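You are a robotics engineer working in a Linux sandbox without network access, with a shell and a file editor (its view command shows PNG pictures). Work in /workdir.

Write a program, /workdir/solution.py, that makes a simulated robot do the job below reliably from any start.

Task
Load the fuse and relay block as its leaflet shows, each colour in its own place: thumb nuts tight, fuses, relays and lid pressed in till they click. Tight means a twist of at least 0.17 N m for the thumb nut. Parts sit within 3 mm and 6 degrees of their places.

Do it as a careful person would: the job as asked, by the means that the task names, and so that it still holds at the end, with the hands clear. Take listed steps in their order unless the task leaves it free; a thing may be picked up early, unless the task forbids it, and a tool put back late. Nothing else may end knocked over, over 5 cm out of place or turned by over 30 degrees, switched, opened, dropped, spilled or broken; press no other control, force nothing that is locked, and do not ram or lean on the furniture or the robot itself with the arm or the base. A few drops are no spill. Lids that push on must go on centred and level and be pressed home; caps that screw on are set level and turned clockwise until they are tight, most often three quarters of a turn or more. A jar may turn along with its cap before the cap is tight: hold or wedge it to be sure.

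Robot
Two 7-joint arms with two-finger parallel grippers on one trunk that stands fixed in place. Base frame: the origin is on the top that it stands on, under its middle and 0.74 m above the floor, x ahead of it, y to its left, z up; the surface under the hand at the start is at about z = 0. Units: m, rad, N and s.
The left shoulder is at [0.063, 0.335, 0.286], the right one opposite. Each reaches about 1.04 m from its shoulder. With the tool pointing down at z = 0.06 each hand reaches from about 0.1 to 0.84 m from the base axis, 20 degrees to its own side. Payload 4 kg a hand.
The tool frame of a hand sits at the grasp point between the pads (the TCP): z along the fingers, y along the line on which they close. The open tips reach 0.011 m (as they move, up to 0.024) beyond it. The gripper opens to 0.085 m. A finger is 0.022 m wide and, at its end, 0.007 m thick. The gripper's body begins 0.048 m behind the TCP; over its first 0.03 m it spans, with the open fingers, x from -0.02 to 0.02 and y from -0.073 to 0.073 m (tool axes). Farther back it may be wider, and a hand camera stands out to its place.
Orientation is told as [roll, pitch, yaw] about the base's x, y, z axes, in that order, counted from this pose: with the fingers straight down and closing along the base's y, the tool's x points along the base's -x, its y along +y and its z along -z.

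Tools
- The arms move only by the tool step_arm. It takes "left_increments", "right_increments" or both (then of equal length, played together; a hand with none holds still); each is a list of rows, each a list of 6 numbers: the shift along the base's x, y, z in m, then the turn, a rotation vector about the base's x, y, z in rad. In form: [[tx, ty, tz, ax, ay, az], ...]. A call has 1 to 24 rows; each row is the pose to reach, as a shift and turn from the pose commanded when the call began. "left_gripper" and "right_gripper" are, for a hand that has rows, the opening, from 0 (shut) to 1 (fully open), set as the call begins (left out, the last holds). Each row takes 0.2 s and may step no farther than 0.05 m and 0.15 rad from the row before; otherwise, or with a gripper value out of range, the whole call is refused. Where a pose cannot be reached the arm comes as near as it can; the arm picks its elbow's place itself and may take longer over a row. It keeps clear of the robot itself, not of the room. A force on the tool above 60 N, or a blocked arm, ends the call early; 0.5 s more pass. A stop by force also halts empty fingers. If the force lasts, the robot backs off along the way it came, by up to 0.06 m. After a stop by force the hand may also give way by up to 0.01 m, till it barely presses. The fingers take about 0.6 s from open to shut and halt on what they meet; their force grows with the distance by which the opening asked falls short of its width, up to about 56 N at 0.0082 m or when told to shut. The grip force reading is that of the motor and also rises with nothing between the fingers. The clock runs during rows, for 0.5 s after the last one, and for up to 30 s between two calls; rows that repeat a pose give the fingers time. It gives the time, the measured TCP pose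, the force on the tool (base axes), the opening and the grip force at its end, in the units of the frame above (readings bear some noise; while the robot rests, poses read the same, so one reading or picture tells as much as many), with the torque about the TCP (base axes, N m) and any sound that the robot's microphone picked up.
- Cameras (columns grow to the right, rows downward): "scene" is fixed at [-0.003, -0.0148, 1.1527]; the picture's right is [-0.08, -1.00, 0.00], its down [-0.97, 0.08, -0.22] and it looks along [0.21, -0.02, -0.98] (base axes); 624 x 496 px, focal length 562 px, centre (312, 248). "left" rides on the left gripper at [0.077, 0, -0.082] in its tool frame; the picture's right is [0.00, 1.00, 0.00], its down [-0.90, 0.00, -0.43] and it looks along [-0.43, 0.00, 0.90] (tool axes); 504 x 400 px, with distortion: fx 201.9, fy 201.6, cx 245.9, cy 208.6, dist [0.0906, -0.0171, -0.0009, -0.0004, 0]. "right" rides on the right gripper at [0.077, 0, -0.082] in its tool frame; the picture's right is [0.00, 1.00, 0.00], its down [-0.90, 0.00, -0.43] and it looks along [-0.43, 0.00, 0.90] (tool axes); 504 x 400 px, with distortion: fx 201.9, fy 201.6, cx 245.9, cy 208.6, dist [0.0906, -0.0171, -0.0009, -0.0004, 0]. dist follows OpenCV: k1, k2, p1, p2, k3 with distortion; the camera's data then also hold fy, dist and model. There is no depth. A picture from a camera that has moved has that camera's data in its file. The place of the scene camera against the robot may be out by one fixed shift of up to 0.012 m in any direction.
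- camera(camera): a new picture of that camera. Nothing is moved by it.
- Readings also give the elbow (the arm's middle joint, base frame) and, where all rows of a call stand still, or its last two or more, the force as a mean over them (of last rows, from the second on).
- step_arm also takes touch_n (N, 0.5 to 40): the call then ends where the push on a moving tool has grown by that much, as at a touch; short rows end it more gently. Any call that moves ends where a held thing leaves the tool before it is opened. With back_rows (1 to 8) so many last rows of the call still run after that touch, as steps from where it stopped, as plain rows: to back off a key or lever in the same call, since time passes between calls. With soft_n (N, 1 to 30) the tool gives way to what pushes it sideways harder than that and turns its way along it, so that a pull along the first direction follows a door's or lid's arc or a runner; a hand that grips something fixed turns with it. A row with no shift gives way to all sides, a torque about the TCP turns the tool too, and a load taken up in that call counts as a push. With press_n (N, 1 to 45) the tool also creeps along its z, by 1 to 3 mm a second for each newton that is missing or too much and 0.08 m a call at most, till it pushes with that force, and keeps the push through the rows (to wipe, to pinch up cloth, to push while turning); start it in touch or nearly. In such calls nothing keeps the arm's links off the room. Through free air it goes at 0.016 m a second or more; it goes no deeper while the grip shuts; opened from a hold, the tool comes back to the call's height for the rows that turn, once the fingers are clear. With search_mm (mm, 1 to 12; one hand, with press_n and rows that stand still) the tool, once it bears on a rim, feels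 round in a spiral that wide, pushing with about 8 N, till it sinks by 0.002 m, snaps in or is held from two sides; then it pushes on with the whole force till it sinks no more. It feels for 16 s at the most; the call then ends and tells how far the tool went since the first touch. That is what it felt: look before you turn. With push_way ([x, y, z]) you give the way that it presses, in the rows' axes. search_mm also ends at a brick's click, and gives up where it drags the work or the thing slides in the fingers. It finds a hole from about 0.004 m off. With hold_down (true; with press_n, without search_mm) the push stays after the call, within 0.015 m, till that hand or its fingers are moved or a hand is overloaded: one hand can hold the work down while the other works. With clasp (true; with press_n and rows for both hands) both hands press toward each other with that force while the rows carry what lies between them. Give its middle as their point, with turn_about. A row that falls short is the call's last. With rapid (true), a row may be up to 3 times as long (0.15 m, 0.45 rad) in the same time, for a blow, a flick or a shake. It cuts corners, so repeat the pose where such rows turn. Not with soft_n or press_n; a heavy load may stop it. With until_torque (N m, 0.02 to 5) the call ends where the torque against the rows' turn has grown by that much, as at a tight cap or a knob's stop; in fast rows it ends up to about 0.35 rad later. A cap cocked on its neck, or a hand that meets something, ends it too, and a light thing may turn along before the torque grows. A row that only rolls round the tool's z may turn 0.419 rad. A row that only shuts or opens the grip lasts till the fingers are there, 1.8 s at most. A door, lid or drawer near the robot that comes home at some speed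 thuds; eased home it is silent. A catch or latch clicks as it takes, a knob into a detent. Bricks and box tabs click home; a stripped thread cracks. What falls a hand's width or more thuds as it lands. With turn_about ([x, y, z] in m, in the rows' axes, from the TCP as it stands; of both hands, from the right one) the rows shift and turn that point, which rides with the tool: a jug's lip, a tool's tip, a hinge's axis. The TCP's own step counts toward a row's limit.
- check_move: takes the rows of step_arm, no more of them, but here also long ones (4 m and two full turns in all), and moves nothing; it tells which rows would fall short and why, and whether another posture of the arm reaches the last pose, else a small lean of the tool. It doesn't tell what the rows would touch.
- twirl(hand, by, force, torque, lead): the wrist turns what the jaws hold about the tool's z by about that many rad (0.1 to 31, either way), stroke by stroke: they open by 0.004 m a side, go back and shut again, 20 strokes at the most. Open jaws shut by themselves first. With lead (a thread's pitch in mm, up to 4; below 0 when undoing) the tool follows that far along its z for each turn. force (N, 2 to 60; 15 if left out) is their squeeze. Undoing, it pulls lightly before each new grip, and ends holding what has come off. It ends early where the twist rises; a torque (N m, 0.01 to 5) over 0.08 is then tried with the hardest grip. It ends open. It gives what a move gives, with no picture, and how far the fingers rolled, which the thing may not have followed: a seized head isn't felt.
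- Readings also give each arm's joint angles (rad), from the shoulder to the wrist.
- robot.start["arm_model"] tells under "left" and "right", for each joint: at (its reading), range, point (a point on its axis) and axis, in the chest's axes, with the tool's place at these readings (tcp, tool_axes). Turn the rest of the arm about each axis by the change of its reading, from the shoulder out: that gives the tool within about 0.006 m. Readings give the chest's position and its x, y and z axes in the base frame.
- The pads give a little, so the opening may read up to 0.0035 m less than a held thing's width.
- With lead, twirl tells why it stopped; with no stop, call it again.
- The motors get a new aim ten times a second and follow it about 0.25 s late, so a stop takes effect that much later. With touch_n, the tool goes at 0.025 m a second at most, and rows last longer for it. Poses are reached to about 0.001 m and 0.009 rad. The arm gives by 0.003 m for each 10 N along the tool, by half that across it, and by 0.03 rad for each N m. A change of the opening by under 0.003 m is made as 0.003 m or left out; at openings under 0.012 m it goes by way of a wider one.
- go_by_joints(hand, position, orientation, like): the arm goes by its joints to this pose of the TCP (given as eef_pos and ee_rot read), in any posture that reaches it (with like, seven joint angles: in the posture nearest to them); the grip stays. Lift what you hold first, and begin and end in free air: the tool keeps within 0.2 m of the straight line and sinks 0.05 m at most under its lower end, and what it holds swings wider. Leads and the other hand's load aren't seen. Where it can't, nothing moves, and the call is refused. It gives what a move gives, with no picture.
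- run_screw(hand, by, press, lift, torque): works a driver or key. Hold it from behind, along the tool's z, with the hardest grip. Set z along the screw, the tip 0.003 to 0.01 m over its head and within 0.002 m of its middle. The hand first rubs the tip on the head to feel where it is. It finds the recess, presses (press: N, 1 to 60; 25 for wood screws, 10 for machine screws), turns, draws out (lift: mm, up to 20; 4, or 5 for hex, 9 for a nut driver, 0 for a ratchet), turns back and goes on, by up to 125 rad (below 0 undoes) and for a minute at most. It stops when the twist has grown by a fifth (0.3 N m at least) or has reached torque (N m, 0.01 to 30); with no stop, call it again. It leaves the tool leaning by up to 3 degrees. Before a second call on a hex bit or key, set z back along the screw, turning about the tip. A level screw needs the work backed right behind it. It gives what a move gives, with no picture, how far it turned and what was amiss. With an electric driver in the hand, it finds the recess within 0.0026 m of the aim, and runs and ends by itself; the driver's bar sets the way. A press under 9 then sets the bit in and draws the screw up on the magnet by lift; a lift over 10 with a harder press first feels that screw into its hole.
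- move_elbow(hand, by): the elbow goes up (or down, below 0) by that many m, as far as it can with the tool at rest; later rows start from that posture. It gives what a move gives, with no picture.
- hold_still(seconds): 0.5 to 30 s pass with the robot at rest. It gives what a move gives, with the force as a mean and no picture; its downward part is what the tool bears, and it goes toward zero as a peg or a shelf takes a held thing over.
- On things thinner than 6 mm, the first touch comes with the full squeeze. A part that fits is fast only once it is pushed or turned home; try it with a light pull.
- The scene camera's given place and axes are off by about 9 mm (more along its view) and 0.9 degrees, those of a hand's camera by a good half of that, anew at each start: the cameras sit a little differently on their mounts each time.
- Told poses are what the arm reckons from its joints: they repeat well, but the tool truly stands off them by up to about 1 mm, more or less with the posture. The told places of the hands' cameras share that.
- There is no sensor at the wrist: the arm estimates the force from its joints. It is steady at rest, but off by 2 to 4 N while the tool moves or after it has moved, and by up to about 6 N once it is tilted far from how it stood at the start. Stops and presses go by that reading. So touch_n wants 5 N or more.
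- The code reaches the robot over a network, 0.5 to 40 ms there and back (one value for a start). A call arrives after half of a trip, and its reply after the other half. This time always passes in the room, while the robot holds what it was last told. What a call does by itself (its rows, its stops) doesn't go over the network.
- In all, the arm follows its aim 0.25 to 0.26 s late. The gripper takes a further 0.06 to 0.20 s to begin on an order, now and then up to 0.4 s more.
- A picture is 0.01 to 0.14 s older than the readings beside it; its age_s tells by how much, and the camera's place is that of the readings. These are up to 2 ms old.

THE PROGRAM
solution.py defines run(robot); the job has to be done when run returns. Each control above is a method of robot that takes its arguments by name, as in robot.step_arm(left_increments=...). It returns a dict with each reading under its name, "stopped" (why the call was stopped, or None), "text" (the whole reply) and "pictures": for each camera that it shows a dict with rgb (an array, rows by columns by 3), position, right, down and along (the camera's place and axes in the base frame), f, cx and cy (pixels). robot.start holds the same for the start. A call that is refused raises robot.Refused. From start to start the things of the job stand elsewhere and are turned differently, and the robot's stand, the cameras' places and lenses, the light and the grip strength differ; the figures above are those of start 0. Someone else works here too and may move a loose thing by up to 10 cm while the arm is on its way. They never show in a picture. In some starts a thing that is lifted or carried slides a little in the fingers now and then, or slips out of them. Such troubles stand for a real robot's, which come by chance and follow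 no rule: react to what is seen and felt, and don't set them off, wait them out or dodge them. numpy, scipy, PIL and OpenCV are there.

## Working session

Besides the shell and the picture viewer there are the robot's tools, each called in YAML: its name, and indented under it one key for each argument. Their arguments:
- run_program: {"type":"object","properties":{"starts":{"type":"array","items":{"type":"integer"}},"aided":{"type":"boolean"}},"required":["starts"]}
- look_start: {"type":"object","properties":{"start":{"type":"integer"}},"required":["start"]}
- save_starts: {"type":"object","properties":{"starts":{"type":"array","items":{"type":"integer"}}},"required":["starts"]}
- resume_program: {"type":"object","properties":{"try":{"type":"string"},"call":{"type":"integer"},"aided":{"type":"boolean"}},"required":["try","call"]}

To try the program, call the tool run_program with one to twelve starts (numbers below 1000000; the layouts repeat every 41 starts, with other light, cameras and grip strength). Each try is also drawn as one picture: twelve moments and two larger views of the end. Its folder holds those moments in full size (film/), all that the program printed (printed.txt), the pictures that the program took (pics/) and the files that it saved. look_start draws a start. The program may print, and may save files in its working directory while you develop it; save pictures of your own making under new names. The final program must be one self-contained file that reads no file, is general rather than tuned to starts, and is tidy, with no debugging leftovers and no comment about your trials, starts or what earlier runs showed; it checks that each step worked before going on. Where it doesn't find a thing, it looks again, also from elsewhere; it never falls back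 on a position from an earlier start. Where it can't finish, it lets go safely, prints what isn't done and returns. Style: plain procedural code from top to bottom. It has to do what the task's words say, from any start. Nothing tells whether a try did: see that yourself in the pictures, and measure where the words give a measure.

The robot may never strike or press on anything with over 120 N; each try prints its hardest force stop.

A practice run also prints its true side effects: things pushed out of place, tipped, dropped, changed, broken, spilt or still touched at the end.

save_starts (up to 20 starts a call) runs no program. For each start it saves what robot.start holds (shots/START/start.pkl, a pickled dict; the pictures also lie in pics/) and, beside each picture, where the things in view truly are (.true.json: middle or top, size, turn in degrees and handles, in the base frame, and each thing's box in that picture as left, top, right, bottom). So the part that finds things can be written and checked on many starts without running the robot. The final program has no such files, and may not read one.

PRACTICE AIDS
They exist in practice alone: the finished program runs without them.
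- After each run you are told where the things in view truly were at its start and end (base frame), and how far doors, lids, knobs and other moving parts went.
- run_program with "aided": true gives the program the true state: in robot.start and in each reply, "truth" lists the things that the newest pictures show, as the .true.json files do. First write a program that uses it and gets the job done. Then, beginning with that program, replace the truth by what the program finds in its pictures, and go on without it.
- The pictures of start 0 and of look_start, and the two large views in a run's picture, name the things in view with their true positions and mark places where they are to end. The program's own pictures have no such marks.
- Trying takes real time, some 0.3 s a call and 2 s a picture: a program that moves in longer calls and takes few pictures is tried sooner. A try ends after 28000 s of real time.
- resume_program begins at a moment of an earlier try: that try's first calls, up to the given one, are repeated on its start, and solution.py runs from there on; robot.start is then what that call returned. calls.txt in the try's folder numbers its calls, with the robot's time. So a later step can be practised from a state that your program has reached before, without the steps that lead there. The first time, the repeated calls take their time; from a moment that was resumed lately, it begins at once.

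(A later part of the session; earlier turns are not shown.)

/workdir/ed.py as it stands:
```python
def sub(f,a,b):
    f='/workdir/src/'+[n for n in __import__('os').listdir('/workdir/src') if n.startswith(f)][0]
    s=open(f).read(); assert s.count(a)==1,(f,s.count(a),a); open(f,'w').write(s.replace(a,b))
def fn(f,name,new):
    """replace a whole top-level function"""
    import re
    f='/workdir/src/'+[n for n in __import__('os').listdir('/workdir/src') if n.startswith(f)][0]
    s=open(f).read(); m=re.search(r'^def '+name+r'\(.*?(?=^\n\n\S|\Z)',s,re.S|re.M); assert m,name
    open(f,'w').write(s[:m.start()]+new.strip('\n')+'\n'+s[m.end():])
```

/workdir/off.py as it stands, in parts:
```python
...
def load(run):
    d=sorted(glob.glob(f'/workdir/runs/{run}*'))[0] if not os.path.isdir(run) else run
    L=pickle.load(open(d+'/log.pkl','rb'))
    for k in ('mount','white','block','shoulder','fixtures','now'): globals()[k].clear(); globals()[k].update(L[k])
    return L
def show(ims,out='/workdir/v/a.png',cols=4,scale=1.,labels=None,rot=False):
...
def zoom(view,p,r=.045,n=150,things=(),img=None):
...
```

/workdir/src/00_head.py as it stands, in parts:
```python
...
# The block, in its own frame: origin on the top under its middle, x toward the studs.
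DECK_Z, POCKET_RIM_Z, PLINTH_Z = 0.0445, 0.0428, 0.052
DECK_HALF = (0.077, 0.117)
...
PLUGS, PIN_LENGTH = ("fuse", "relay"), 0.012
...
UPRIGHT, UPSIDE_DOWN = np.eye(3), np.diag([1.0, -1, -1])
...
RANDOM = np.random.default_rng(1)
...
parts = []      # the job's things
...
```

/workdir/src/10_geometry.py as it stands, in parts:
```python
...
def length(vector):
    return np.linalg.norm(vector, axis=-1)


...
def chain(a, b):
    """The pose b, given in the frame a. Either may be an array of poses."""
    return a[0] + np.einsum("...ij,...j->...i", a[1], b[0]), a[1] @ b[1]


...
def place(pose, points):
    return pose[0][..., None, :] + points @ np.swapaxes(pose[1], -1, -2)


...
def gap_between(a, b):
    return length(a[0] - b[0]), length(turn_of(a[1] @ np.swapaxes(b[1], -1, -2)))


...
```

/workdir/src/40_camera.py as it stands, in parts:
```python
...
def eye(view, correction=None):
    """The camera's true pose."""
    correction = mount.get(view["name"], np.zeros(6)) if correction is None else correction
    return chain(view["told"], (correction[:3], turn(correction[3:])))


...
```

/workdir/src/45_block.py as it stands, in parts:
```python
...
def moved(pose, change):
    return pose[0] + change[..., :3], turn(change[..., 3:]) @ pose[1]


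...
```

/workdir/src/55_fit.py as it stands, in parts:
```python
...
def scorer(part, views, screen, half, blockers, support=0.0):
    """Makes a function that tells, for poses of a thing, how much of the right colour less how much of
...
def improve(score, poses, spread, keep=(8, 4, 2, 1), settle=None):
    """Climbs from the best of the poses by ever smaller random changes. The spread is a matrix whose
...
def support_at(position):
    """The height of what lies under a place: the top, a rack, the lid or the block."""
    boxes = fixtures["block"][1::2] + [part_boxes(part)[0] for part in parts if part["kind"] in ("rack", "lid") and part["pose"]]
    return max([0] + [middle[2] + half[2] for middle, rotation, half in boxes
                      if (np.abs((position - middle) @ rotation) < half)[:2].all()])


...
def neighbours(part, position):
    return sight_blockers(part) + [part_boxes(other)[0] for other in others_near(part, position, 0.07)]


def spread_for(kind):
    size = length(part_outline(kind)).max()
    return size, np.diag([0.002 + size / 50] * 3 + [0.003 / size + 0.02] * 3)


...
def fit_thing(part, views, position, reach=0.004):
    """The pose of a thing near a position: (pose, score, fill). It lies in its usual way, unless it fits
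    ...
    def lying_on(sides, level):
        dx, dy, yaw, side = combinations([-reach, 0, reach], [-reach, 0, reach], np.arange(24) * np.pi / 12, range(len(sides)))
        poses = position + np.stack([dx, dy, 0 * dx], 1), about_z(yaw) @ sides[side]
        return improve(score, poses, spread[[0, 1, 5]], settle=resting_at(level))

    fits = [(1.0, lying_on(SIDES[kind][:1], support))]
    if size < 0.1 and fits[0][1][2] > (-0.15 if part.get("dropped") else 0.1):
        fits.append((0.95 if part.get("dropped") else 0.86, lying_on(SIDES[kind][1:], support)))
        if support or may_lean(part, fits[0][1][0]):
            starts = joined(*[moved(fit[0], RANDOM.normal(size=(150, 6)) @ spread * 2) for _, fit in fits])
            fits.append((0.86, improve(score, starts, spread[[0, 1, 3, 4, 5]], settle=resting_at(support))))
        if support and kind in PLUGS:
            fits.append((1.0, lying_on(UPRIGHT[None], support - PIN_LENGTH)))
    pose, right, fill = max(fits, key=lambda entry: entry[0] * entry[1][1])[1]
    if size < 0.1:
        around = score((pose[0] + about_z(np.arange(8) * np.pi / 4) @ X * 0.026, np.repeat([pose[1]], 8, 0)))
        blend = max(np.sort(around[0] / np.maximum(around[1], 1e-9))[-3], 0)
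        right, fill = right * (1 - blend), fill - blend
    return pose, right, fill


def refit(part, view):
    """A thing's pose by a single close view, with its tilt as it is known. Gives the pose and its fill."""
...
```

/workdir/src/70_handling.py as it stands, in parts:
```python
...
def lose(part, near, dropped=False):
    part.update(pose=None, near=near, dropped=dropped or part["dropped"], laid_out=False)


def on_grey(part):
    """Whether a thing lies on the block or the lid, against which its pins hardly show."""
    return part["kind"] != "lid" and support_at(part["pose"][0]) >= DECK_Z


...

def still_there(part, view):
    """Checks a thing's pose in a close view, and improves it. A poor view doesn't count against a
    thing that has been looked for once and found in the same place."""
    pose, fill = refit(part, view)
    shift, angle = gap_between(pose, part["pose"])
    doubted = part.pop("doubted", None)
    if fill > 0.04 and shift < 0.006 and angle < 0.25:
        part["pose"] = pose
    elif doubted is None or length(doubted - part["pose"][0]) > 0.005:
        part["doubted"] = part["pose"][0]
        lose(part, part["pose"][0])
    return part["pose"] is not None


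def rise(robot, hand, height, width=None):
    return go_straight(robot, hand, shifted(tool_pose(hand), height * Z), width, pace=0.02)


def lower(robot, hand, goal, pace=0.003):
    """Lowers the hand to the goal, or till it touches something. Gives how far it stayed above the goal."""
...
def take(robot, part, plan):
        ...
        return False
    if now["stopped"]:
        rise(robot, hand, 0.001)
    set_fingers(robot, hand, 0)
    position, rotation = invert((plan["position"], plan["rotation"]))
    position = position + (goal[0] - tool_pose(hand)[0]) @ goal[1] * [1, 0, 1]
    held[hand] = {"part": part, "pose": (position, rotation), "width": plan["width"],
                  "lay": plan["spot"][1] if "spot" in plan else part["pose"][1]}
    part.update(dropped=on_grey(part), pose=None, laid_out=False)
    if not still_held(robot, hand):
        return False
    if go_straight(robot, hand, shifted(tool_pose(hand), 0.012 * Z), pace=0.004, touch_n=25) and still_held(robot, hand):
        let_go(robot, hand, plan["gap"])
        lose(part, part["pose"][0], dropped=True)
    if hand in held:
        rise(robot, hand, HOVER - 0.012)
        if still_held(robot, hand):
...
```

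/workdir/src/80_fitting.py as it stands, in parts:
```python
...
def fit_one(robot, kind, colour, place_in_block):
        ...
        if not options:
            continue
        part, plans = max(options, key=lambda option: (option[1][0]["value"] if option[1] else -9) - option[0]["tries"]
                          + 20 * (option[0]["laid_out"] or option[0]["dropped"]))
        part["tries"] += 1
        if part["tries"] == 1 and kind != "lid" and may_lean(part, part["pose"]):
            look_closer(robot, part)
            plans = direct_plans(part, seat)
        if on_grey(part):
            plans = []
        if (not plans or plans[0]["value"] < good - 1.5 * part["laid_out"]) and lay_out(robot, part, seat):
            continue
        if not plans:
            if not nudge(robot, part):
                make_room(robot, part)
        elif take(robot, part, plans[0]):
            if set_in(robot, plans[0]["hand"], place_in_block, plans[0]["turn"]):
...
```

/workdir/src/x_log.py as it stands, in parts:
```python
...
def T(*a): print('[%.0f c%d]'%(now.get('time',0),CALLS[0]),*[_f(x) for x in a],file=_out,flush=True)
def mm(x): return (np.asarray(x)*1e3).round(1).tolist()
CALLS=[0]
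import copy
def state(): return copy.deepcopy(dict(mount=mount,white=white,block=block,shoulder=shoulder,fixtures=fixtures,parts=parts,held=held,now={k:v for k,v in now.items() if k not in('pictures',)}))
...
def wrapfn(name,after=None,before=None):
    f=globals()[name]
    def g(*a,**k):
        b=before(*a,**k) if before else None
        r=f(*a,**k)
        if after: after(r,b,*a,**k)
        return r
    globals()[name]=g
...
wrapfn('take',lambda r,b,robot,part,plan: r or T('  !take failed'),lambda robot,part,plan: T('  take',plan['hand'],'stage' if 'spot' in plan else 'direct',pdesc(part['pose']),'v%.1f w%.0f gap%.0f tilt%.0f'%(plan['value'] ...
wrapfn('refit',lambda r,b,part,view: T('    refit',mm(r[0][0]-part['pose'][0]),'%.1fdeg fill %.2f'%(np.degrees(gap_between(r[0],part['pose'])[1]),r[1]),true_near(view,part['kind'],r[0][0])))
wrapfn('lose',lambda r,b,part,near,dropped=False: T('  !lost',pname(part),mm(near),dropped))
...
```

```bash
cd /workdir && grep -n "yellow fuse" runs/023_start15/trace.txt | head; awk '/c385\]/,/c470\]/' runs/023_start20/trace.txt | cut -c1-220; awk '/c639\]/,/c690\]/' runs/023_start11/trace.txt | cut -c1-250; grep -n "red fuse" runs/023_start20/trace.txt | head -3
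```

```text
11:[195 c129]    yellow fuse [156.2, 249.4, 4.5] up[1.0, 0.0, 0.0] None
15:[195 c129]    yellow fuse None None
[1005 c385] == red fuse [-51.0, 101.0]
[1034 c400]   closer [383.9, -183.6, 13.8] up[0.87, -0.13, -0.47] true-bel [-9.9, 0.6, -6.8] tilt 66 yaw 0.0
[1034 c400]   take left stage [383.9, -183.6, 13.8] up[0.87, -0.13, -0.47] v0.6 w29 gap8 tilt15
[1038 c403]     refit [0.7, -0.6, 0.0] 1.7deg fill 0.77 true-bel [-10.5, 1.1, -6.8] tilt 66 yaw 0.0
[1053 c413]     refit [-0.1, -0.7, 0.0] 6.2deg fill 0.69 true-bel [0.9, -11.6, 0.5] tilt 90 yaw 91.0
[1053 c413]     set down True [374.2, -280.7, 4.5] [-0.1, -0.7, 0.0]
[1053 c413]   take right direct [374.1, -281.4, 4.5] up[1.0, 0.0, 0.0] v0.0 w29 gap8 tilt60
[1065 c419]     refit [0.5, 0.4, 0.0] 0.9deg fill 0.71 true-bel [0.4, -12.0, 0.5] tilt 90 yaw 91.0
[1080 c426]     held: seen [0, 0, 0] 0mrad true-bel [1.1, -1.1, 11.3] tilt 176 yaw 90.0
[1087 c429]     in [1.0, 0.6, -2.6]
[1094 c435]       step p [272.8, 262.1, 94.2] F [0.7, -0.1, -0.1] w 0.0 | stopped in row 10 (right hand): TOUCH
[1096 c436]   !lost red fuse [272.9, 260.7, 42.0] True
[1135 c459]   closer [273.6, 260.0, 49.5] up[0.0, 0.0, 1.0] true-bel [0.4, 1.0, 4.5] tilt 180 yaw 90.0
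[1135 c459]   looked for red fuse [273.6, 260.0, 49.5] up[0.0, 0.0, 1.0] None true-bel [0.4, 1.0, 4.5] tilt 180 yaw 90.0
[1135 c459]   take left stage [273.6, 260.0, 49.5] up[0.0, 0.0, 1.0] v-2.1 w29 gap5 tilt60
[1154 c465]     refit [0.3, 2.6, 0.0] 2.0deg fill 0.79 true-bel [0.1, -1.5, 4.5] tilt 180 yaw 90.0
[1160 c468]   !lost red fuse [273.8, 286.2, 68.9] True
[1161 c469]   !take failed
[1182 c488]   closer [427.6, 184.9, 4.5] up[1.0, 0.0, 0.0] true-bel [-107.6, -7.9, 36.5] tilt 0 yaw -90.0
[1182 c488]   looked for red fuse [427.6, 184.9, 4.5] up[1.0, 0.0, 0.0] None true-bel [-107.6, -7.9, 36.5] tilt 0 yaw -90.0
[1182 c488]   take left stage [427.6, 184.9, 4.5] up[1.0, 0.0, 0.0] v-1.3 w34 gap8 tilt0
[1188 c491]     refit [4.4, -6.3, 0.0] 12.0deg fill -0.77 true-bel [-112.1, -1.6, 36.5] tilt 0 yaw -90.0
[1188 c491]   !lost red fuse [427.6, 184.9, 4.5] False
[1188 c491]   !take failed
[1300 c565]   closer [274.7, 259.3, 49.5] up[0.0, 0.0, 1.0] true-bel [-0.7, 1.7, 4.5] tilt 180 yaw 90.0
[1300 c565]   looked for red fuse [274.7, 259.3, 49.5] up[0.0, 0.0, 1.0] None true-bel [-0.7, 1.7, 4.5] tilt 180 yaw 90.0
[1300 c565]   take left stage [274.7, 259.3, 49.5] up[0.0, 0.0, 1.0] v-1.5 w29 gap3 tilt30
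[1319 c571]     refit [-1.0, -7.8, 0.0] 7.1deg fill 0.37 true-bel [0.3, 9.4, 4.5] tilt 180 yaw 90.0
[1319 c571]   !lost red fuse [274.7, 259.3, 49.5] False
[1319 c571]   !take failed
[1338 c589]   closer [274.7, 260.7, 49.5] up[0.0, 0.0, 1.0] true-bel [-0.7, 0.3, 4.5] tilt 180 yaw 90.0
[1338 c589]   looked for red fuse [274.7, 260.7, 49.5] up[0.0, 0.0, 1.0] None true-bel [-0.7, 0.3, 4.5] tilt 180 yaw 90.0
[1338 c589]   take left stage [274.7, 260.7, 49.5] up[0.0, 0.0, 1.0] v-1.8 w29 gap3 tilt30
[1346 c592]     refit [0.6, -11.0, 0.0] 3.4deg fill 0.40 true-bel [-1.3, 11.2, 4.5] tilt 180 yaw 90.0
[1346 c592]   !lost red fuse [274.7, 260.7, 49.5] False
[1346 c592]   !take failed
[1365 c610]   closer [275.0, 261.1, 49.5] up[0.0, 0.0, 1.0] true-bel [-1.0, -0.1, 4.5] tilt 180 yaw 90.0
[1365 c610]   looked for red fuse [275.0, 261.1, 49.5] up[0.0, 0.0, 1.0] None true-bel [-1.0, -0.1, 4.5] tilt 180 yaw 90.0
[1365 c610]   take left stage [275.0, 261.1, 49.5] up[0.0, 0.0, 1.0] v-3.0 w29 gap5 tilt45
[1372 c613]     refit [-1.4, 13.1, 0.0] 6.9deg fill 0.49 true-bel [0.4, -13.2, 4.5] tilt 180 yaw 90.0
[1372 c613]   !lost red fuse [275.0, 261.1, 49.5] False
[1372 c613]   !take failed
[1398 c633]   closer [444.2, 289.3, 4.5] up[1.0, 0.0, 0.0] true-bel [-124.2, -28.3, 37.5] tilt 0 yaw -90.0
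[1398 c633]   looked for red fuse [444.2, 289.3, 4.5] up[1.0, 0.0, 0.0] None true-bel [-124.2, -28.3, 37.5] tilt 0 yaw -90.0
[1398 c633]   take left stage [444.2, 289.3, 4.5] up[1.0, 0.0, 0.0] v0.4 w29 gap8 tilt0
[1403 c636]     refit [-10.0, 6.1, 0.0] 6.3deg fill -0.72 true-bel [-114.2, -34.3, 37.5] tilt 0 yaw -90.0
[1403 c636]   !lost red fuse [444.2, 289.3, 4.5] False
[1403 c636]   !take failed
[1429 c656]   closer [275.6, 260.2, 49.5] up[0.0, 0.0, 1.0] true-bel [-1.6, 0.8, 4.5] tilt 180 yaw 90.0
[1429 c656]   looked for red fuse [275.6, 260.2, 49.5] up[0.0, 0.0, 1.0] None true-bel [-1.6, 0.8, 4.5] tilt 180 yaw 90.0
[1429 c656]   take left stage [275.6, 260.2, 49.5] up[0.0, 0.0, 1.0] v-2.9 w29 gap3 tilt45
[1436 c659]     refit [-0.2, 12.3, 0.0] 9.5deg fill 0.48 true-bel [-1.4, -11.5, 4.5] tilt 180 yaw 90.0
[1436 c659]   !lost red fuse [275.6, 260.2, 49.5] False
[1436 c659]   !take failed
[1459 c678]   closer [275.4, 261.2, 49.5] up[0.0, 0.0, 1.0] true-bel [-1.4, -0.2, 4.5] tilt 180 yaw 90.0
[1459 c678]   looked for red fuse [275.4, 261.2, 49.5] up[0.0, 0.0, 1.0] None true-bel [-1.4, -0.2, 4.5] tilt 180 yaw 90.0
[1459 c678]   take right stage [275.4, 261.2, 49.5] up[0.0, 0.0, 1.0] v-2.2 w29 gap3 tilt30
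[1473 c682]     unwind left [0.12, 0.64, 1.66, 1.54, -0.65, 1.65, 0.7] [-0.82, 0.24, -0.02, 1.45, 0.0, 1.46, 0.0]
[1480 c688]     refit [-1.4, -11.0, 0.0] 1.7deg fill 0.40 true-bel [-0.0, 10.9, 4.5] tilt 180 yaw 90.0
[1480 c688]   !lost red fuse [275.4, 261.2, 49.5] False
[1480 c688]   !take failed
[1514 c709]   closer [274.0, 259.8, 49.5] up[0.0, 0.0, 1.0] true-bel [-0.0, 1.2, 4.5] tilt 180 yaw 90.0
[1514 c709]   looked for red fuse [274.0, 259.8, 49.5] up[0.0, 0.0, 1.0] None true-bel [-0.0, 1.2, 4.5] tilt 180 yaw 90.0
[1514 c709]   take left stage [274.0, 259.8, 49.5] up[0.0, 0.0, 1.0] v-2.4 w29 gap5 tilt45
[1527 c714]     refit [0.2, 11.9, 0.0] 1.0deg fill 0.44 true-bel [-0.2, -10.7, 4.5] tilt 180 yaw 90.0
[1527 c714]   !lost red fuse [274.0, 259.8, 49.5] False
[1527 c714]   !take failed
[1553 c734]   closer [444.8, 289.6, 4.5] up[1.0, 0.0, 0.0] true-bel [-124.8, -28.6, 37.5] tilt 0 yaw -90.0
[1553 c734]   looked for red fuse [444.8, 289.6, 4.5] up[1.0, 0.0, 0.0] None true-bel [-124.8, -28.6, 37.5] tilt 0 yaw -90.0
[1553 c734]   take left stage [444.8, 289.6, 4.5] up[1.0, 0.0, 0.0] v-0.3 w29 gap8 tilt15
[1557 c737]     refit [-11.8, 10.3, 0.0] 21.1deg fill -0.37 true-bel [-113.0, -38.9, 37.5] tilt 0 yaw -90.0
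[1557 c737]   !lost red fuse [444.8, 289.6, 4.5] False
[1557 c737]   !take failed
[1673 c812]   closer [274.6, 259.7, 49.5] up[0.0, 0.0, 1.0] true-bel [-0.6, 1.3, 4.5] tilt 180 yaw 90.0
[1673 c812]   looked for red fuse [274.6, 259.7, 49.5] up[0.0, 0.0, 1.0] None true-bel [-0.6, 1.3, 4.5] tilt 180 yaw 90.0
[1673 c812]   take left stage [274.6, 259.7, 49.5] up[0.0, 0.0, 1.0] v-1.6 w29 gap3 tilt30
[1691 c818]     refit [-0.2, -8.9, 0.0] 5.7deg fill 0.37 true-bel [-0.4, 10.2, 4.5] tilt 180 yaw 90.0
[1691 c818]   !lost red fuse [274.6, 259.7, 49.5] False
[1691 c818]   !take failed
[1736 c843]   closer [273.4, 259.9, 49.5] up[0.0, 0.0, 1.0] true-bel [0.6, 1.1, 4.5] tilt 180 yaw 90.0
[1736 c843]   looked for red fuse [273.4, 259.9, 49.5] up[0.0, 0.0, 1.0] None true-bel [0.6, 1.1, 4.5] tilt 180 yaw 90.0
[1736 c843]   take left stage [273.4, 259.9, 49.5] up[0.0, 0.0, 1.0] v-2.4 w29 gap8 tilt60
[1752 c849]     refit [-0.6, 3.5, 0.0] 4.0deg fill 0.78 true-bel [1.2, -2.5, 4.5] tilt 180 yaw 90.0
[1752 c849]   !take failed
[1752 c849]   take left stage [272.8, 263.5, 49.5] up[0.0, 0.0, 1.0] v-3.0 w29 gap8 tilt60
[1762 c853]     refit [0.8, -1.3, 0.0] 0.6deg fill 0.74 true-bel [0.5, -1.1, 4.5] tilt 180 yaw 90.0
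[1768 c856]   !lost red fuse [273.8, 285.5, 68.9] True
[1769 c857]   !take failed
[1789 c875]   closer [273.7, 247.1, 49.0] up[1.0, 0.0, 0.0] true-bel [0.3, -0.1, 0.0] tilt 90 yaw 90.0
[1789 c875]   looked for red fuse [273.7, 247.1, 49.0] up[1.0, 0.0, 0.0] None true-bel [0.3, -0.1, 0.0] tilt 90 yaw 90.0
[1789 c875]   take right stage [273.7, 247.1, 49.0] up[1.0, 0.0, 0.0] v-1.1 w29 gap3 tilt0
[1803 c881]     refit [-0.9, 0.2, 0.0] 2.1deg fill 0.83 true-bel [1.3, -0.3, 0.0] tilt 90 yaw 90.0
[1824 c891]   !lost red fuse [614.4, -121.0, 4.5] False
[1824 c891]     set down True [614.4, -121.0, 4.5] None
[1855 c911]   closer [614.4, -122.3, 4.5] up[1.0, 0.0, 0.0] true-bel [-0.4, -0.7, 0.5] tilt 90 yaw 90.0
[1855 c911]   looked for red fuse [614.4, -122.3, 4.5] up[1.0, 0.0, 0.0] None true-bel [-0.4, -0.7, 0.5] tilt 90 yaw 90.0
[1855 c911]   take right direct [614.4, -122.3, 4.5] up[1.0, 0.0, 0.0] v0.0 w29 gap8 tilt60
[1862 c915]     refit [0.7, 0.4, 0.0] 0.3deg fill 0.90 true-bel [-1.1, -1.2, 0.5] tilt 90 yaw 90.0
[1878 c922]     held: seen [0, 0, 0] 0mrad true-bel [1.4, -1.5, 0.1] tilt 0 yaw -90.0
[1885 c925]     in [0.8, 0.1, 0.4]
[1893 c932]       step p [272.9, 260.9, 87.7] F [0.3, 1.0, 0.2] w 0.0 | stopped in row 12 (right hand): TOUCH
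[1898 c934]     push from 5.5 to -0.0 F [0.2, -1.3, 23.9] drift [-0.7, 0.0] 0.01
[1902 c938] == green fuse [-51.0, 73.0]
[1902 c938]   take right stage [555.7, -105.7, 4.5] up[1.0, 0.0, 0.0] v1.9 w29 gap8 tilt0
[1907 c941]     refit [-0.0, 0.4, 0.0] 0.3deg fill 0.84 true-bel [0.3, 0.3, 0.5] tilt 90 yaw 79.0
[1921 c951]     refit [0.2, 0.4, 0.0] 0.5deg fill 0.85 true-bel [0.4, 0.6, 0.5] tilt 90 yaw 90.0
[1921 c951]     set down True [614.4, -121.0, 4.5] [0.2, 0.4, 0.0]
[1921 c951]   take right direct [614.6, -120.6, 4.5] up[1.0, 0.0, 0.0] v0.1 w29 gap8 tilt60
[1929 c955]     refit [0.8, 0.4, 0.0] 0.1deg fill 0.87 true-bel [-0.4, 0.1, 0.5] tilt 90 yaw 90.0
[1943 c962]     held: seen [0, 0, 0] 0mrad true-bel [1.2, -1.2, -0.5] tilt 0 yaw -90.0
[1950 c965]     in [0.9, 0.4, 0.7]
[1958 c972]       step p [272.8, 233.5, 87.6] F [1.2, -0.3, 0.6] w 0.0 | stopped in row 12 (right hand): TOUCH
[1963 c974]     push from 5.4 to -0.1 F [0.4, -0.7, 22.8] drift [-0.3, -0.6] 0.01
[1966 c978] == yellow fuse [-51.0, 45.0]
[1966 c978]   take left stage [211.4, -133.2, 4.5] up[1.0, 0.0, 0.0] v1.6 w29 gap8 tilt0
[1983 c985]     refit [0.9, 0.1, 0.0] 0.3deg fill 0.89 true-bel [-1.3, 1.0, 0.5] tilt 90 yaw -175.0
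[1999 c995]     refit [1.4, 0.4, 0.0] 0.3deg fill 0.90 true-bel [-0.5, 0.2, 0.5] tilt 90 yaw 90.0
[1999 c995]     set down True [294.2, -280.6, 4.5] [1.4, 0.4, 0.0]
[1999 c995]   take right direct [295.5, -280.2, 4.5] up[1.0, 0.0, 0.0] v0.1 w29 gap8 tilt60
[2013 c1001]     refit [-0.1, -0.3, 0.0] 0.4deg fill 0.91 true-bel [-0.5, 0.5, 0.5] tilt 90 yaw 90.0
[2027 c1008]     held: seen [0, 0, 0] 0mrad true-bel [1.1, -0.3, -0.2] tilt 0 yaw -91.0
[2034 c1011]     in [0.4, -0.2, 0.8]
[2043 c1018]       step p [272.5, 205.2, 87.2] F [0.0, 1.5, -0.2] w 0.0 | stopped in row 12 (right hand): TOUCH
[2048 c1020]     push from 5.0 to -0.3 F [0.1, -0.5, 24.6] drift [0.2, -0.2] 0.007
[2051 c1024] == blue fuse [-51.0, 17.0]
[2051 c1024]   take left stage [186.1, -219.7, 4.5] up[1.0, 0.0, 0.0] v1.4 w29 gap8 tilt0
[2067 c1031]     refit [0.8, 0.3, 0.0] 1.2deg fill 0.85 true-bel [0.0, 0.3, 0.5] tilt 90 yaw 35.0
[2082 c1041]     refit [0.2, 0.5, 0.0] 0.1deg fill 0.89 true-bel [-0.4, 1.1, 0.5] tilt 90 yaw 90.0
[2082 c1041]     set down True [294.2, -280.6, 4.5] [0.2, 0.5, 0.0]
[2082 c1041]   take right direct [294.4, -280.1, 4.5] up[1.0, 0.0, 0.0] v0.1 w29 gap8 tilt60
[2094 c1047]     refit [-0.1, 1.2, 0.0] 0.2deg fill 0.90 true-bel [-0.3, -0.1, 0.5] tilt 90 yaw 90.0
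[2108 c1054]     held: seen [0, 0, 0] 0mrad true-bel [1.2, -0.2, -0.7] tilt 0 yaw -90.0
[2115 c1057]     in [0.4, 0.1, 0.6]
[2123 c1063]       step p [273.0, 176.9, 87.1] F [1.1, -0.2, 0.9] w 0.0 | stopped in row 12 (right hand): TOUCH
[2128 c1065]     push from 4.9 to -0.3 F [1.2, -2.0, 23.4] drift [-0.2, -0.6] 0.022
[2131 c1069] == black relay [49.0, -39.7]
[2131 c1069]   take left direct [109.7, -163.2, 11.0] up[1.0, 0.0, 0.0] v3.0 w28 gap8 tilt60
[2146 c1076]     refit [0.2, -0.4, 0.0] 0.6deg fill 0.77 true-bel [0.1, 1.6, 0.0] tilt 90 yaw 140.0
[2160 c1083]     held: seen [0, 0, 0] 0mrad true-bel [0.2, 0.3, 2.1] tilt 0 yaw -90.0
[2165 c1085]     in [0.6, -0.2, 1.5]
[2171 c1090]       step p [373.3, 119.4, 96.4] F [-1.9, 2.1, 1.3] w 0.0 | stopped in row 10 (left hand): TOUCH
[2178 c1093]     push from 8.2 to 1.1 F [1.0, -0.3, 32.8] drift [1.3, 0.2] 0.029
[2181 c1096] == purple relay [49.0, -89.7]
[2181 c1096]   take right direct [455.1, -273.2, 11.0] up[1.0, 0.0, 0.0] v3.0 w28 gap8 tilt60
[2192 c1102]     refit [-0.2, 1.9, 0.0] 1.4deg fill 0.75 true-bel [1.2, -1.6, 0.0] tilt 90 yaw 39.0
[2204 c1108]     held: seen [0, 0, 0] 0mrad true-bel [0.8, -0.2, 1.3] tilt 0 yaw -90.0
[2209 c1110]     in [0.5, 0.1, 1.5]
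[2217 c1115]       step p [373.6, 70.8, 94.8] F [1.1, -1.0, -0.7] w 0.0 | stopped in row 11 (right hand): TOUCH
[2222 c1117]     push from 6.6 to 0.7 F [-0.7, -2.5, 22.7] drift [0.1, 0.1] 0.002
[2224 c1120] == purple relay [0.0, -39.7]
[2235 c1129]   closer [327.5, 3.9, 15.5] up[0.94, 0.33, 0.08] true-bel [-0.5, 0.1, -0.5] tilt 88 yaw -113.0
[2235 c1129]   take left stage [327.5, 3.9, 15.5] up[0.94, 0.33, 0.08] v4.8 w28 gap8 tilt39
[2249 c1135]     refit [-2.4, 1.9, 0.0] 2.0deg fill 0.51 true-bel [1.9, -1.8, -0.5] tilt 88 yaw -113.0
[2266 c1145]     refit [-0.4, 1.4, 0.0] 0.7deg fill 0.52 true-bel [0.2, 1.4, -0.0] tilt 90 yaw -1.0
[2266 c1145]     set down True [414.2, -280.7, 11.0] [-0.4, 1.4, 0.0]
[2266 c1145]   take right direct [413.8, -279.4, 11.0] up[1.0, 0.0, 0.0] v3.0 w28 gap8 tilt60
[2278 c1151]     refit [0.0, 2.7, 0.0] 1.1deg fill 0.77 true-bel [0.2, -1.3, -0.0] tilt 90 yaw -1.0
[2290 c1157]     held: seen [0, 0, 0] 0mrad true-bel [1.5, -0.3, 0.7] tilt 0 yaw -90.0
[2296 c1160]     in [0.5, 0.6, 0.4]
[2304 c1166]       step p [323.9, 120.5, 94.5] F [0.2, -0.4, 0.9] w 0.0 | stopped in row 11 (right hand): TOUCH
[2312 c1169]     push from 6.3 to 0.4 F [-0.5, -1.3, 31.6] drift [0.0, -0.8] 0.006
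[2315 c1173] == teal relay [0.0, -89.7]
[2331 c1184]   closer [409.2, 21.1, 11.0] up[1.0, 0.0, 0.0] true-bel [0.8, -1.1, 0.0] tilt 90 yaw 21.0
[2331 c1184]   take right direct [409.2, 21.1, 11.0] up[1.0, 0.0, 0.0] v2.1 w28 gap8 tilt45
[2339 c1188]     refit [-0.0, 0.5, 0.0] 0.7deg fill 0.93 true-bel [0.8, -1.6, 0.0] tilt 90 yaw 21.0
[2350 c1194]     held: seen [0, 0, 0] 0mrad true-bel [1.4, -0.8, 0.9] tilt 0 yaw -90.0
[2357 c1197]     in [0.8, 0.5, 0.3]
[2366 c1204]       step p [323.4, 70.1, 94.6] F [1.6, -0.4, 0.2] w 0.0 | stopped in row 11 (right hand): TOUCH
[2374 c1207]     push from 6.4 to 0.4 F [0.4, -0.4, 31.8] drift [-0.4, 0.0] 0.014
[2377 c1211] == teal relay [-49.0, -39.7]
[2377 c1211]   take left direct [169.1, 2.8, 11.0] up[1.0, 0.0, 0.0] v1.1 w28 gap8 tilt45
[2390 c1217]     refit [1.0, 0.1, 0.0] 0.1deg fill 0.85 true-bel [0.9, 1.1, 0.0] tilt 90 yaw 125.0
[2402 c1224]     held: seen [0, 0, 0] 0mrad true-bel [0.2, -0.4, 1.1] tilt 1 yaw -90.0
[2409 c1227]       step p [298.9, 119.7, 74.8] F [1.8, -2.7, 0.6] w 28.1 | stopped in row 5 (left hand): TOUCH
[2409 c1227]     in [0.3, 0.0, 0.1]
[2416 c1232]       step p [275.2, 119.9, 95.0] F [-0.6, -0.8, 0.5] w 0.0 | stopped in row 11 (left hand): TOUCH
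[2426 c1236]     push from 6.8 to 0.8 F [-1.3, -0.6, 39.6] drift [0.1, 1.2] 0.017
[2428 c1239] == black relay [-49.0, -89.7]
[2428 c1239]   take left stage [229.6, -288.6, 11.0] up[1.0, 0.0, 0.0] v5.3 w28 gap8 tilt15
[2435 c1242]     refit [-0.4, 0.8, 0.0] 0.1deg fill 0.86 true-bel [0.8, 0.8, 0.0] tilt 90 yaw -145.0
[2450 c1252]     refit [-0.0, -1.5, 0.0] 1.2deg fill 0.83 true-bel [0.7, 0.9, 0.0] tilt 90 yaw 150.0
[2450 c1252]     set down True [134.4, -120.4, 11.0] [-0.0, -1.5, 0.0]
[2450 c1252]   take left direct [134.3, -121.9, 11.0] up[1.0, 0.0, 0.0] v3.0 w28 gap8 tilt60
[2453 c1255]     refit [-0.3, -0.8, 0.0] 0.3deg fill 0.80 true-bel [1.0, 1.7, 0.0] tilt 90 yaw 150.0
[2466 c1262]     held: seen [0, 0, 0] 0mrad true-bel [0.1, 0.4, 1.0] tilt 0 yaw -90.0
[2473 c1265]     in [0.5, 0.4, -0.6]
[2480 c1271]       step p [275.0, 69.2, 94.7] F [-0.1, 0.2, -0.4] w 0.0 | stopped in row 11 (left hand): TOUCH
[2488 c1274]     push from 6.5 to 0.9 F [0.5, 0.5, 33.6] drift [-0.5, -0.4] 0.032
[2490 c1277] == grey lid [0.0, 0.0]
[2490 c1277]   take left direct [372.9, 425.9, 36.0] up[0.0, 0.0, 1.0] v3.0 w14 gap8 tilt0
[2493 c1280]     refit [-0.3, -4.4, 0.0] 0.8deg fill 0.71 
[2502 c1286]     held: seen [0, 0, 0] 0mrad 
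[2508 c1288]       step p [324.8, 159.8, 116.7] F [1.4, -0.5, -1.6] w 13.9 | stopped in row 9 (left hand): TOUCH
[2508 c1288]     in [0.6, 0.5, 0.3]
[2518 c1292]     push from 1.5 to -0.2 F [-2.1, -1.2, 32.3] drift [0.4, 0.3] 0.014
[2525 c1297] cpu 130.9592
[1435 c639] == purple relay [0.0, -39.7]
[1435 c639]   take right stage [424.9, -424.1, 11.0] up[1.0, 0.0, 0.0] v5.4 w28 gap8 tilt0
[1448 c645]     refit [-0.4, 0.1, 0.0] 0.9deg fill 0.72 true-bel [-0.5, -0.0, 0.0] tilt 90 yaw -84.0
[1463 c655]     refit [-0.9, -0.9, 0.0] 0.7deg fill 0.73 true-bel [0.6, 0.1, -0.0] tilt 90 yaw -1.0
[1463 c655]     set down True [374.2, -380.2, 11.0] [-0.9, -0.9, 0.0]
[1463 c655]   take right direct [373.4, -381.1, 11.0] up[1.0, 0.0, 0.0] v3.0 w28 gap8 tilt60
[1466 c658]     refit [0.7, 1.4, 0.0] 2.3deg fill 0.77 true-bel [-0.1, -1.3, -0.0] tilt 90 yaw -1.0
[1477 c664]     held: seen [0, 0, 0] 0mrad true-bel [0.8, 0.1, 1.1] tilt 1 yaw -90.0
[1482 c666]       step p [336.5, 21.1, 80.7] F [-0.2, 1.1, 0.8] w 27.9 | stopped in row 12 (right hand): TOUCH
[1484 c667]     in [0.5, 0.7, 1.3]
[1492 c674]       step p [324.0, 19.5, 95.7] F [0.0, -1.4, 0.9] w 0.0 | stopped in row 11 (right hand): TOUCH
[1501 c678]       step p [324.2, 18.3, 88.9] F [0.2, -1.8, 0.6] w 0.0 | heard: snap stopped in row 5 (right hand): the force on the tool passed its limit at 60 N (the readings are from after the stop)
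[1501 c678]     push from 7.5 to 0.7 F [0.2, -1.8, 0.6] drift [0.2, -1.2] 0.032
[1502 c679] == teal relay [0.0, -89.7]
[1502 c679]   take right direct [624.1, -194.2, 11.0] up[1.0, 0.0, 0.0] v3.0 w28 gap8 tilt60
[1509 c683]     refit [-0.3, 0.8, 0.0] 0.6deg fill 0.85 true-bel [-0.8, -1.6, 0.0] tilt 90 yaw -5.0
[1523 c690]     held: seen [0, 0, 0] 0mrad true-bel [0.7, -0.5, 0.5] tilt 0 yaw -90.0
9:[186 c124]    red fuse [129.8, 134.5, 4.5] up[1.0, 0.0, 0.0] None
13:[186 c124]    red fuse [383.5, -182.8, 12.3] up[0.93, -0.18, -0.33] None
81:[852 c302] == red fuse [-5.0, 45.0]
```

```bash
cd /workdir && cat > t30.py <<'E'
exec(open('off.py').read())
ims=[];lab=[]
L=load('runs/023_start20'); V=[v for v in L['views'] if 1005<v['time']<=1066]
for v in V:
    parts[:]=v['state']['parts']
    p=min((p for p in parts if p['pose'] and p['kind']=='fuse' and p['colour']=='red' and not p['done']),key=lambda p:length(p['pose'][0]-[.38,-.2,0]))
    ims.append(zoom(v,p['pose'][0],.045,300,things=[('fuse',p['pose'])])); lab.append('%s %.0f'%(v['tag'],v['time']))
show(ims,cols=3,labels=lab)
E
python3 t30.py
```

```text
(no output)
```

View /workdir/v/a.png

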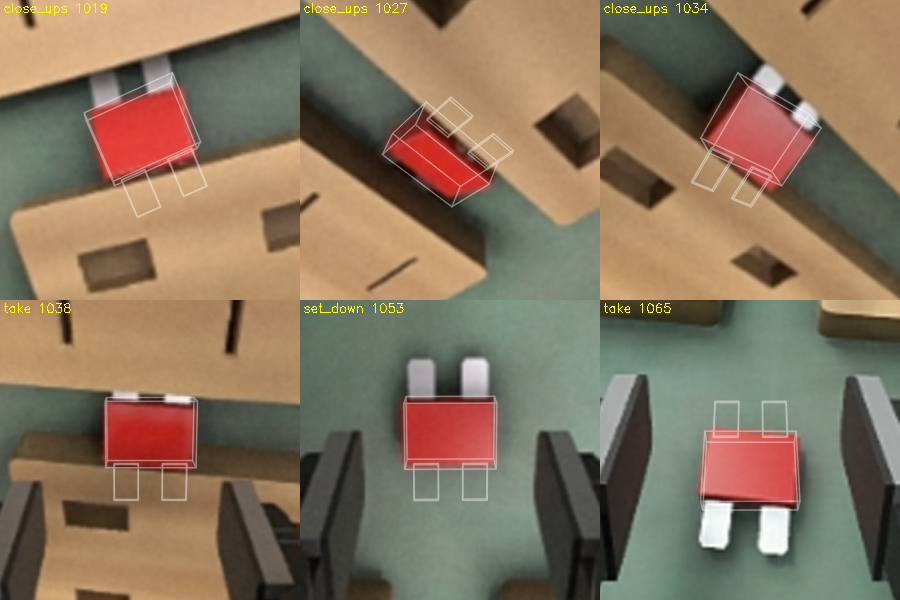

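```bash
cd /workdir && cat > t32.py <<'E'
exec(open('off.py').read())
for run in sys.argv[1:]:
    L=load(run); out=[]
    for v in L['views']:
        if v['tag'] not in('take','set_down'): continue
        parts[:]=v['state']['parts']; tcp=v['tool'][0]
        c=[p for p in parts if p['pose'] and p['kind'] in PLUGS and not p['done'] and length((p['pose'][0]-tcp)[:2])<.035]
        if not c: continue
        p=min(c,key=lambda p:length((p['pose'][0]-tcp)[:2]))
        a=refit(p,v)[1]; keep=p['pose']; p['pose']=chain(keep,(.012*Z,UPSIDE_DOWN)); b=refit(p,v)[1]; p['pose']=keep
        out.append((a-b,a,p['colour'],p['kind'],v['time'],v['tag'],abs(keep[1][2,0])))
    out.sort()
    print(run[-8:],len(out),'median %.2f'%np.median([o[0] for o in out]),'; '.join('%.2f(%.2f) %s %s t%.0f %s u%.2f'%o for o in out[:4]),flush=True)
E
(python3 t32.py runs/021_start* runs/023_start{8,10} > /tmp/a1.txt 2>&1 &  python3 t32.py runs/023_start{11,12,13,14,16,18,20} > /tmp/a2.txt 2>&1; wait); cat /tmp/a1.txt /tmp/a2.txt
```

```text
_start19 42 median 0.23 0.08(0.78) teal relay t1598 take u1.00; 0.08(0.79) teal relay t1617 set_down u1.00; 0.09(0.67) black relay t1674 take u1.00; 0.09(0.72) black relay t1688 set_down u1.00
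1_start2 32 median 0.23 0.02(0.64) teal relay t1423 take u1.00; 0.12(0.70) purple relay t1251 set_down u1.00; 0.12(0.68) purple relay t1233 take u1.00; 0.17(0.69) purple relay t1305 take u1.00
_start28 31 median 0.25 0.12(0.70) teal relay t1558 set_down u1.00; 0.13(0.61) teal relay t1565 take u1.00; 0.15(0.76) teal relay t1541 take u1.00; 0.18(0.82) green fuse t1089 take u1.00
1_start4 34 median 0.24 0.01(0.72) teal relay t1664 take u1.00; 0.12(0.75) black relay t1747 take u1.00; 0.16(0.76) black relay t1761 set_down u1.00; 0.20(0.79) purple relay t1620 take u1.00
1_start5 57 median 0.21 0.04(0.54) purple relay t1768 set_down u1.00; 0.05(0.78) teal relay t2010 take u0.00; 0.05(0.67) teal relay t1940 take u1.00; 0.07(0.35) black relay t1594 take u1.00
1_start7 39 median 0.24 -0.10(0.15) teal relay t1570 take u0.00; 0.07(0.82) teal relay t1678 set_down u1.00; 0.08(0.80) teal relay t1650 take u1.00; 0.10(0.69) black relay t1730 take u1.00
3_start8 38 median 0.22 0.05(0.67) teal relay t1394 take u1.00; 0.13(0.77) teal relay t1413 set_down u1.00; 0.15(0.74) red fuse t940 take u1.00; 0.17(0.77) red fuse t956 set_down u1.00
_start10 38 median 0.22 0.02(0.70) teal relay t1548 take u1.00; 0.09(0.67) purple relay t1478 take u1.00; 0.09(0.69) black relay t1711 set_down u1.00; 0.09(0.71) black relay t1685 take u1.00
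_start11 40 median 0.22 0.07(0.79) teal relay t1578 set_down u1.00; 0.09(0.74) teal relay t1561 take u1.00; 0.13(0.78) black relay t1652 set_down u1.00; 0.14(0.73) purple relay t1463 set_down u1.00
_start12 39 median 0.23 0.11(0.81) teal relay t1496 set_down u1.00; 0.14(0.77) teal relay t1479 take u1.00; 0.15(0.80) green fuse t1037 take u1.00; 0.16(0.65) black relay t1268 set_down u1.00
_start13 38 median 0.24 0.15(0.70) purple relay t1415 take u1.00; 0.16(0.75) purple relay t1436 take u1.00; 0.17(0.72) purple relay t1509 take u1.00; 0.19(0.82) green fuse t1122 take u1.00
_start14 34 median 0.22 0.07(0.79) teal relay t1431 take u1.00; 0.08(0.76) teal relay t1449 set_down u1.00; 0.13(0.72) black relay t1507 take u1.00; 0.17(0.70) black relay t1525 set_down u1.00
_start16 38 median 0.24 0.01(0.46) black relay t1718 take u1.00; 0.01(0.53) black relay t1740 take u1.00; 0.01(0.37) black relay t1376 take u1.00; 0.02(0.62) purple relay t1453 take u1.00
_start18 50 median 0.25 -0.02(0.61) purple relay t889 set_down u1.00; 0.01(0.65) purple relay t867 take u1.00; 0.16(0.80) yellow fuse t1237 set_down u1.00; 0.20(0.87) blue fuse t1057 set_down u1.00
_start20 49 median 0.22 -0.22(0.69) red fuse t1053 set_down u1.00; -0.20(0.72) red fuse t1065 take u1.00; -0.02(0.83) red fuse t1803 take u1.00; 0.02(0.52) purple relay t2266 set_down u1.00
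```

```bash
cd /workdir && cat > /tmp/e6.py <<'E'
exec(open('/workdir/ed.py').read())
fn('55','refit','''
def refit(part, view, guess):
    """A thing's pose by a single close view, with its tilt as guessed. Gives the pose and its fill."""
    size, spread = spread_for(part["kind"])
    position, rotation = guess
    spread = spread[[0, 1] if part["kind"] == "thumb nut" and abs(rotation[2, 2]) > 0.95 else [0, 1, 5]]
    score = scorer(part, [view], (position, np.eye(3)), 1.5 * size + 0.02, neighbours(part, position),
                   support_at(position) if size < 0.1 else 0)
    starts = moved(guess, RANDOM.normal(size=(60, len(spread))) @ spread)
    return improve(score, starts, spread * 0.6, (3, 2, 1, 1))[::2]
''')
sub('55','''            fits.append((1.0, lying_on(UPRIGHT[None], support - PIN_LENGTH)))
''','''            fits.append((1.0, lying_on(UPRIGHT[None], support - PIN_LENGTH)))
        if support == DECK_Z and kind in PLUGS:
            fits.append((0.95, lying_on(UPSIDE_DOWN[None], POCKET_FLOOR_Z)))
''')
sub('00','DECK_Z, POCKET_RIM_Z, PLINTH_Z = 0.0445, 0.0428, 0.052','DECK_Z, POCKET_RIM_Z, POCKET_FLOOR_Z, PLINTH_Z = 0.0445, 0.0428, 0.037, 0.052')
fn('70','still_there','''
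def still_there(part, view):
    """Checks a thing's pose in a close view, and improves it. A poor view doesn't count against a
    thing that has been looked for once and found in the same place."""
    pose, fill = refit(part, view, part["pose"])
    if part["kind"] in PLUGS:
        end_for_end, other_fill = refit(part, view, chain(pose, (PIN_LENGTH * Z, UPSIDE_DOWN)))
        if other_fill > max(fill + 0.12, 0.45):
            part["pose"] = end_for_end
            return False
    shift, angle = gap_between(pose, part["pose"])
    doubted = part.pop("doubted", None)
    if fill > 0.04 and shift < 0.006 and angle < 0.25:
        part["pose"] = pose
    elif doubted is None or length(doubted - part["pose"][0]) > 0.005:
        part["doubted"] = part["pose"][0]
        lose(part, part["pose"][0])
    return part["pose"] is not None
''')
fn('70','on_grey','''
def hard_to_read(part):
    """Whether a thing leans, or lies on the block or the lid, so that its pins may not show."""
    position, rotation = part["pose"]
    return part["kind"] != "lid" and (support_at(position) >= DECK_Z or np.abs(rotation[2]).max() < 0.97)
''')
sub('70','dropped=on_grey(part)','dropped=hard_to_read(part)')
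sub('80','if on_grey(part):','if hard_to_read(part):')
sub('x_log',"wrapfn('refit',lambda r,b,part,view: T(","wrapfn('refit',lambda r,b,part,view,guess: (guess is part['pose'] or r[1]>LASTFILL[0]+.05) and (LASTFILL.__setitem__(0,r[1]) or 1) and T(")
sub('x_log',"CALLS=[0]\n","CALLS=[0]; LASTFILL=[0]\n")
E
python3 /tmp/e6.py; cat > t30.py <<'E'
exec(open('off.py').read())
L=load('runs/023_start20'); ims=[]
for t0,t1 in ((1100,1136),(1280,1301),(1320,1339),(1410,1430),(1770,1790)):
    V=[v for v in L['views'] if t0<v['time']<=t1 and v['tag']=='close_ups'][-3:]; parts[:]=V[0]['state']['parts']
    p=[p for p in parts if p['kind']=='fuse' and p['colour']=='red' and not p['done']][0]
    r=fit_thing(p,V,np.array([.274,.26,.05]) if t0<1700 else np.array([.274,.247,.05])); print(r[0][0]*1e3,r[0][1][2],r[1]*1e6,r[2])
    ims+=[zoom(v,r[0][0],.045,200,things=[('fuse',r[0])]) for v in V]
show(ims,cols=6)
E
python3 t30.py
```

```text
[272.37 260.58  54.  ] [ 0.  0. -1.] 408.4010656167951 0.7309510655779473
[272.97 260.13  54.  ] [ 0.  0. -1.] 414.68343681759836 0.7248869735141308
[274.35 260.36  54.  ] [ 0.  0. -1.] 388.2304030710512 0.7512083475800443
[274.46 260.36  54.  ] [ 0.  0. -1.] 363.28647776978886 0.6937652529132616
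[273.7  247.15  49.  ] [1. 0. 0.] 680.2205150718015 0.7717668977179438
```

View /workdir/v/a.png

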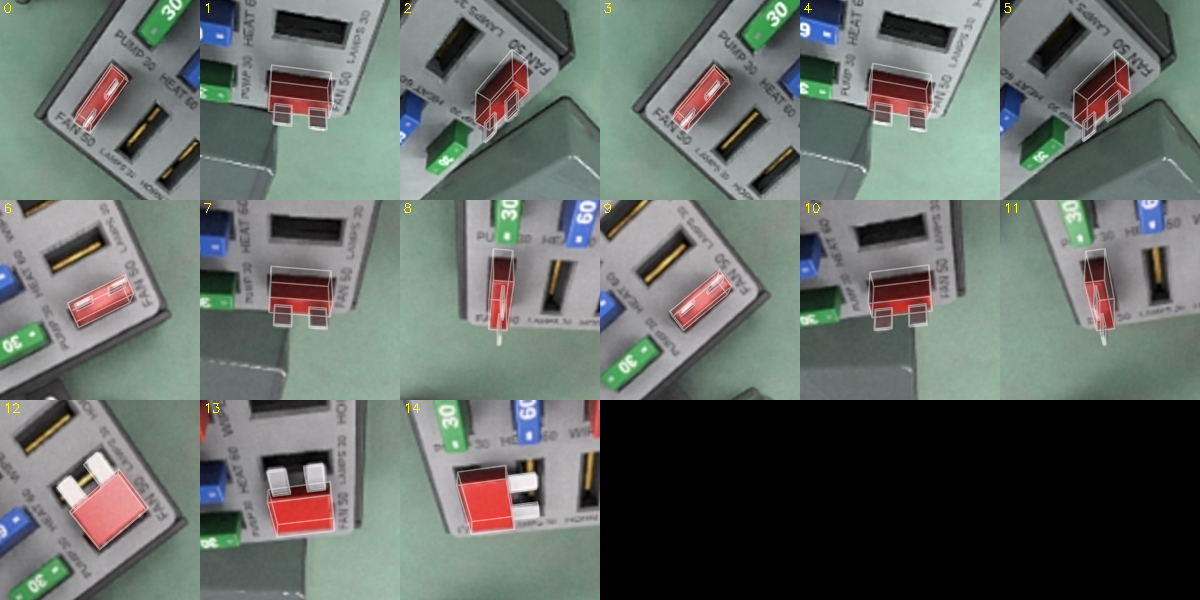

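```bash
cd /workdir; for s in 9 6; do grep -n -A14 "== red thumb nut \[52.4, 26" runs/023_start$s/trace.txt | cut -c1-200; done; sed -n 255,262p runs/023_start9/calls.txt | cut -c1-200; sed -n 238,245p runs/023_start6/calls.txt | cut -c1-200
```

```text
50:[595 c260] == red thumb nut [52.4, 26.0]
51-[684 c319]   looked for red thumb nut None None None
52-[762 c373]   looked for red thumb nut None None None
53-[821 c411]     unwind left [-1.43, 0.37, -0.9, 1.48, 0.28, 1.44, -0.28] [-0.83, 0.23, -0.03, 1.45, 0.01, 1.46, 0.0]
54-[844 c431]   looked for red thumb nut None None None
55-[924 c485]     unwind right [-0.07, 0.32, 1.02, 1.53, -0.28, 1.44, 0.3] [-0.82, 0.24, -0.02, 1.44, 0.0, 1.46, -0.0]
56-[925 c487]   looked for red thumb nut None None None
57-[1007 c544]   looked for red thumb nut None None None
58-[1091 c598]   looked for red thumb nut None None None
59-[1162 c646]   looked for red thumb nut None None None
60-[1241 c699]   looked for red thumb nut None None None
61-[1311 c750]   looked for red thumb nut None None None
62-[1382 c801]   looked for red thumb nut None None None
63-[1468 c858]   looked for red thumb nut None None None
64-[1535 c910]   looked for red thumb nut None None None
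44:[551 c242] == red thumb nut [52.4, 26.0]
45-[629 c301]   looked for red thumb nut None None None
46-[708 c355]   looked for red thumb nut None None None
47-[782 c410]   looked for red thumb nut None None None
48-[821 c435]     unwind left [-1.44, 0.36, -0.91, 1.48, 0.28, 1.44, -0.27] [-0.84, 0.23, -0.04, 1.45, 0.01, 1.46, -0.01]
49-[862 c466]   looked for red thumb nut None None None
50-[937 c522]     unwind right [-0.13, 0.3, 0.92, 1.52, -0.24, 1.43, 0.27] [-0.82, 0.24, -0.02, 1.44, 0.0, 1.47, 0.0]
51-[938 c524]   looked for red thumb nut None None None
52-[1011 c577]   looked for red thumb nut None None None
53-[1052 c605]     unwind left [-1.62, 0.58, -1.4, 1.48, 0.57, 1.56, -0.56] [-0.84, 0.24, -0.04, 1.44, 0.01, 1.46, -0.0]
54-[1113 c644]   closer [191.4, -211.4, 12.5] up[0.0, 0.0, -1.0] 
55-[1113 c644]   looked for red thumb nut [191.4, -211.4, 12.5] up[0.0, 0.0, -1.0] None 
56-[1113 c644]   take left stage [191.4, -211.4, 12.5] up[0.0, 0.0, -1.0] v1.0 w25 gap8 tilt15
57-[1122 c648]     refit [-1.0, 2.0, 0.0] 0.0deg fill 0.43 
58-[1127 c651]   !lost red thumb nut [186.3, -205.3, 29.5] True
255 558.0 s step_arm
256 580.9 s twirl
257 581.6 s step_arm
258 592.6 s twirl
259 593.5 s step_arm
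260 594.7 s step_arm
261 594.7 s check_move
262 600.0 s step_arm
238 537.0 s twirl
239 537.7 s step_arm
240 549.0 s twirl
241 549.9 s step_arm
242 551.0 s step_arm
243 551.0 s check_move
244 556.1 s step_arm
245 558.2 s step_arm
```

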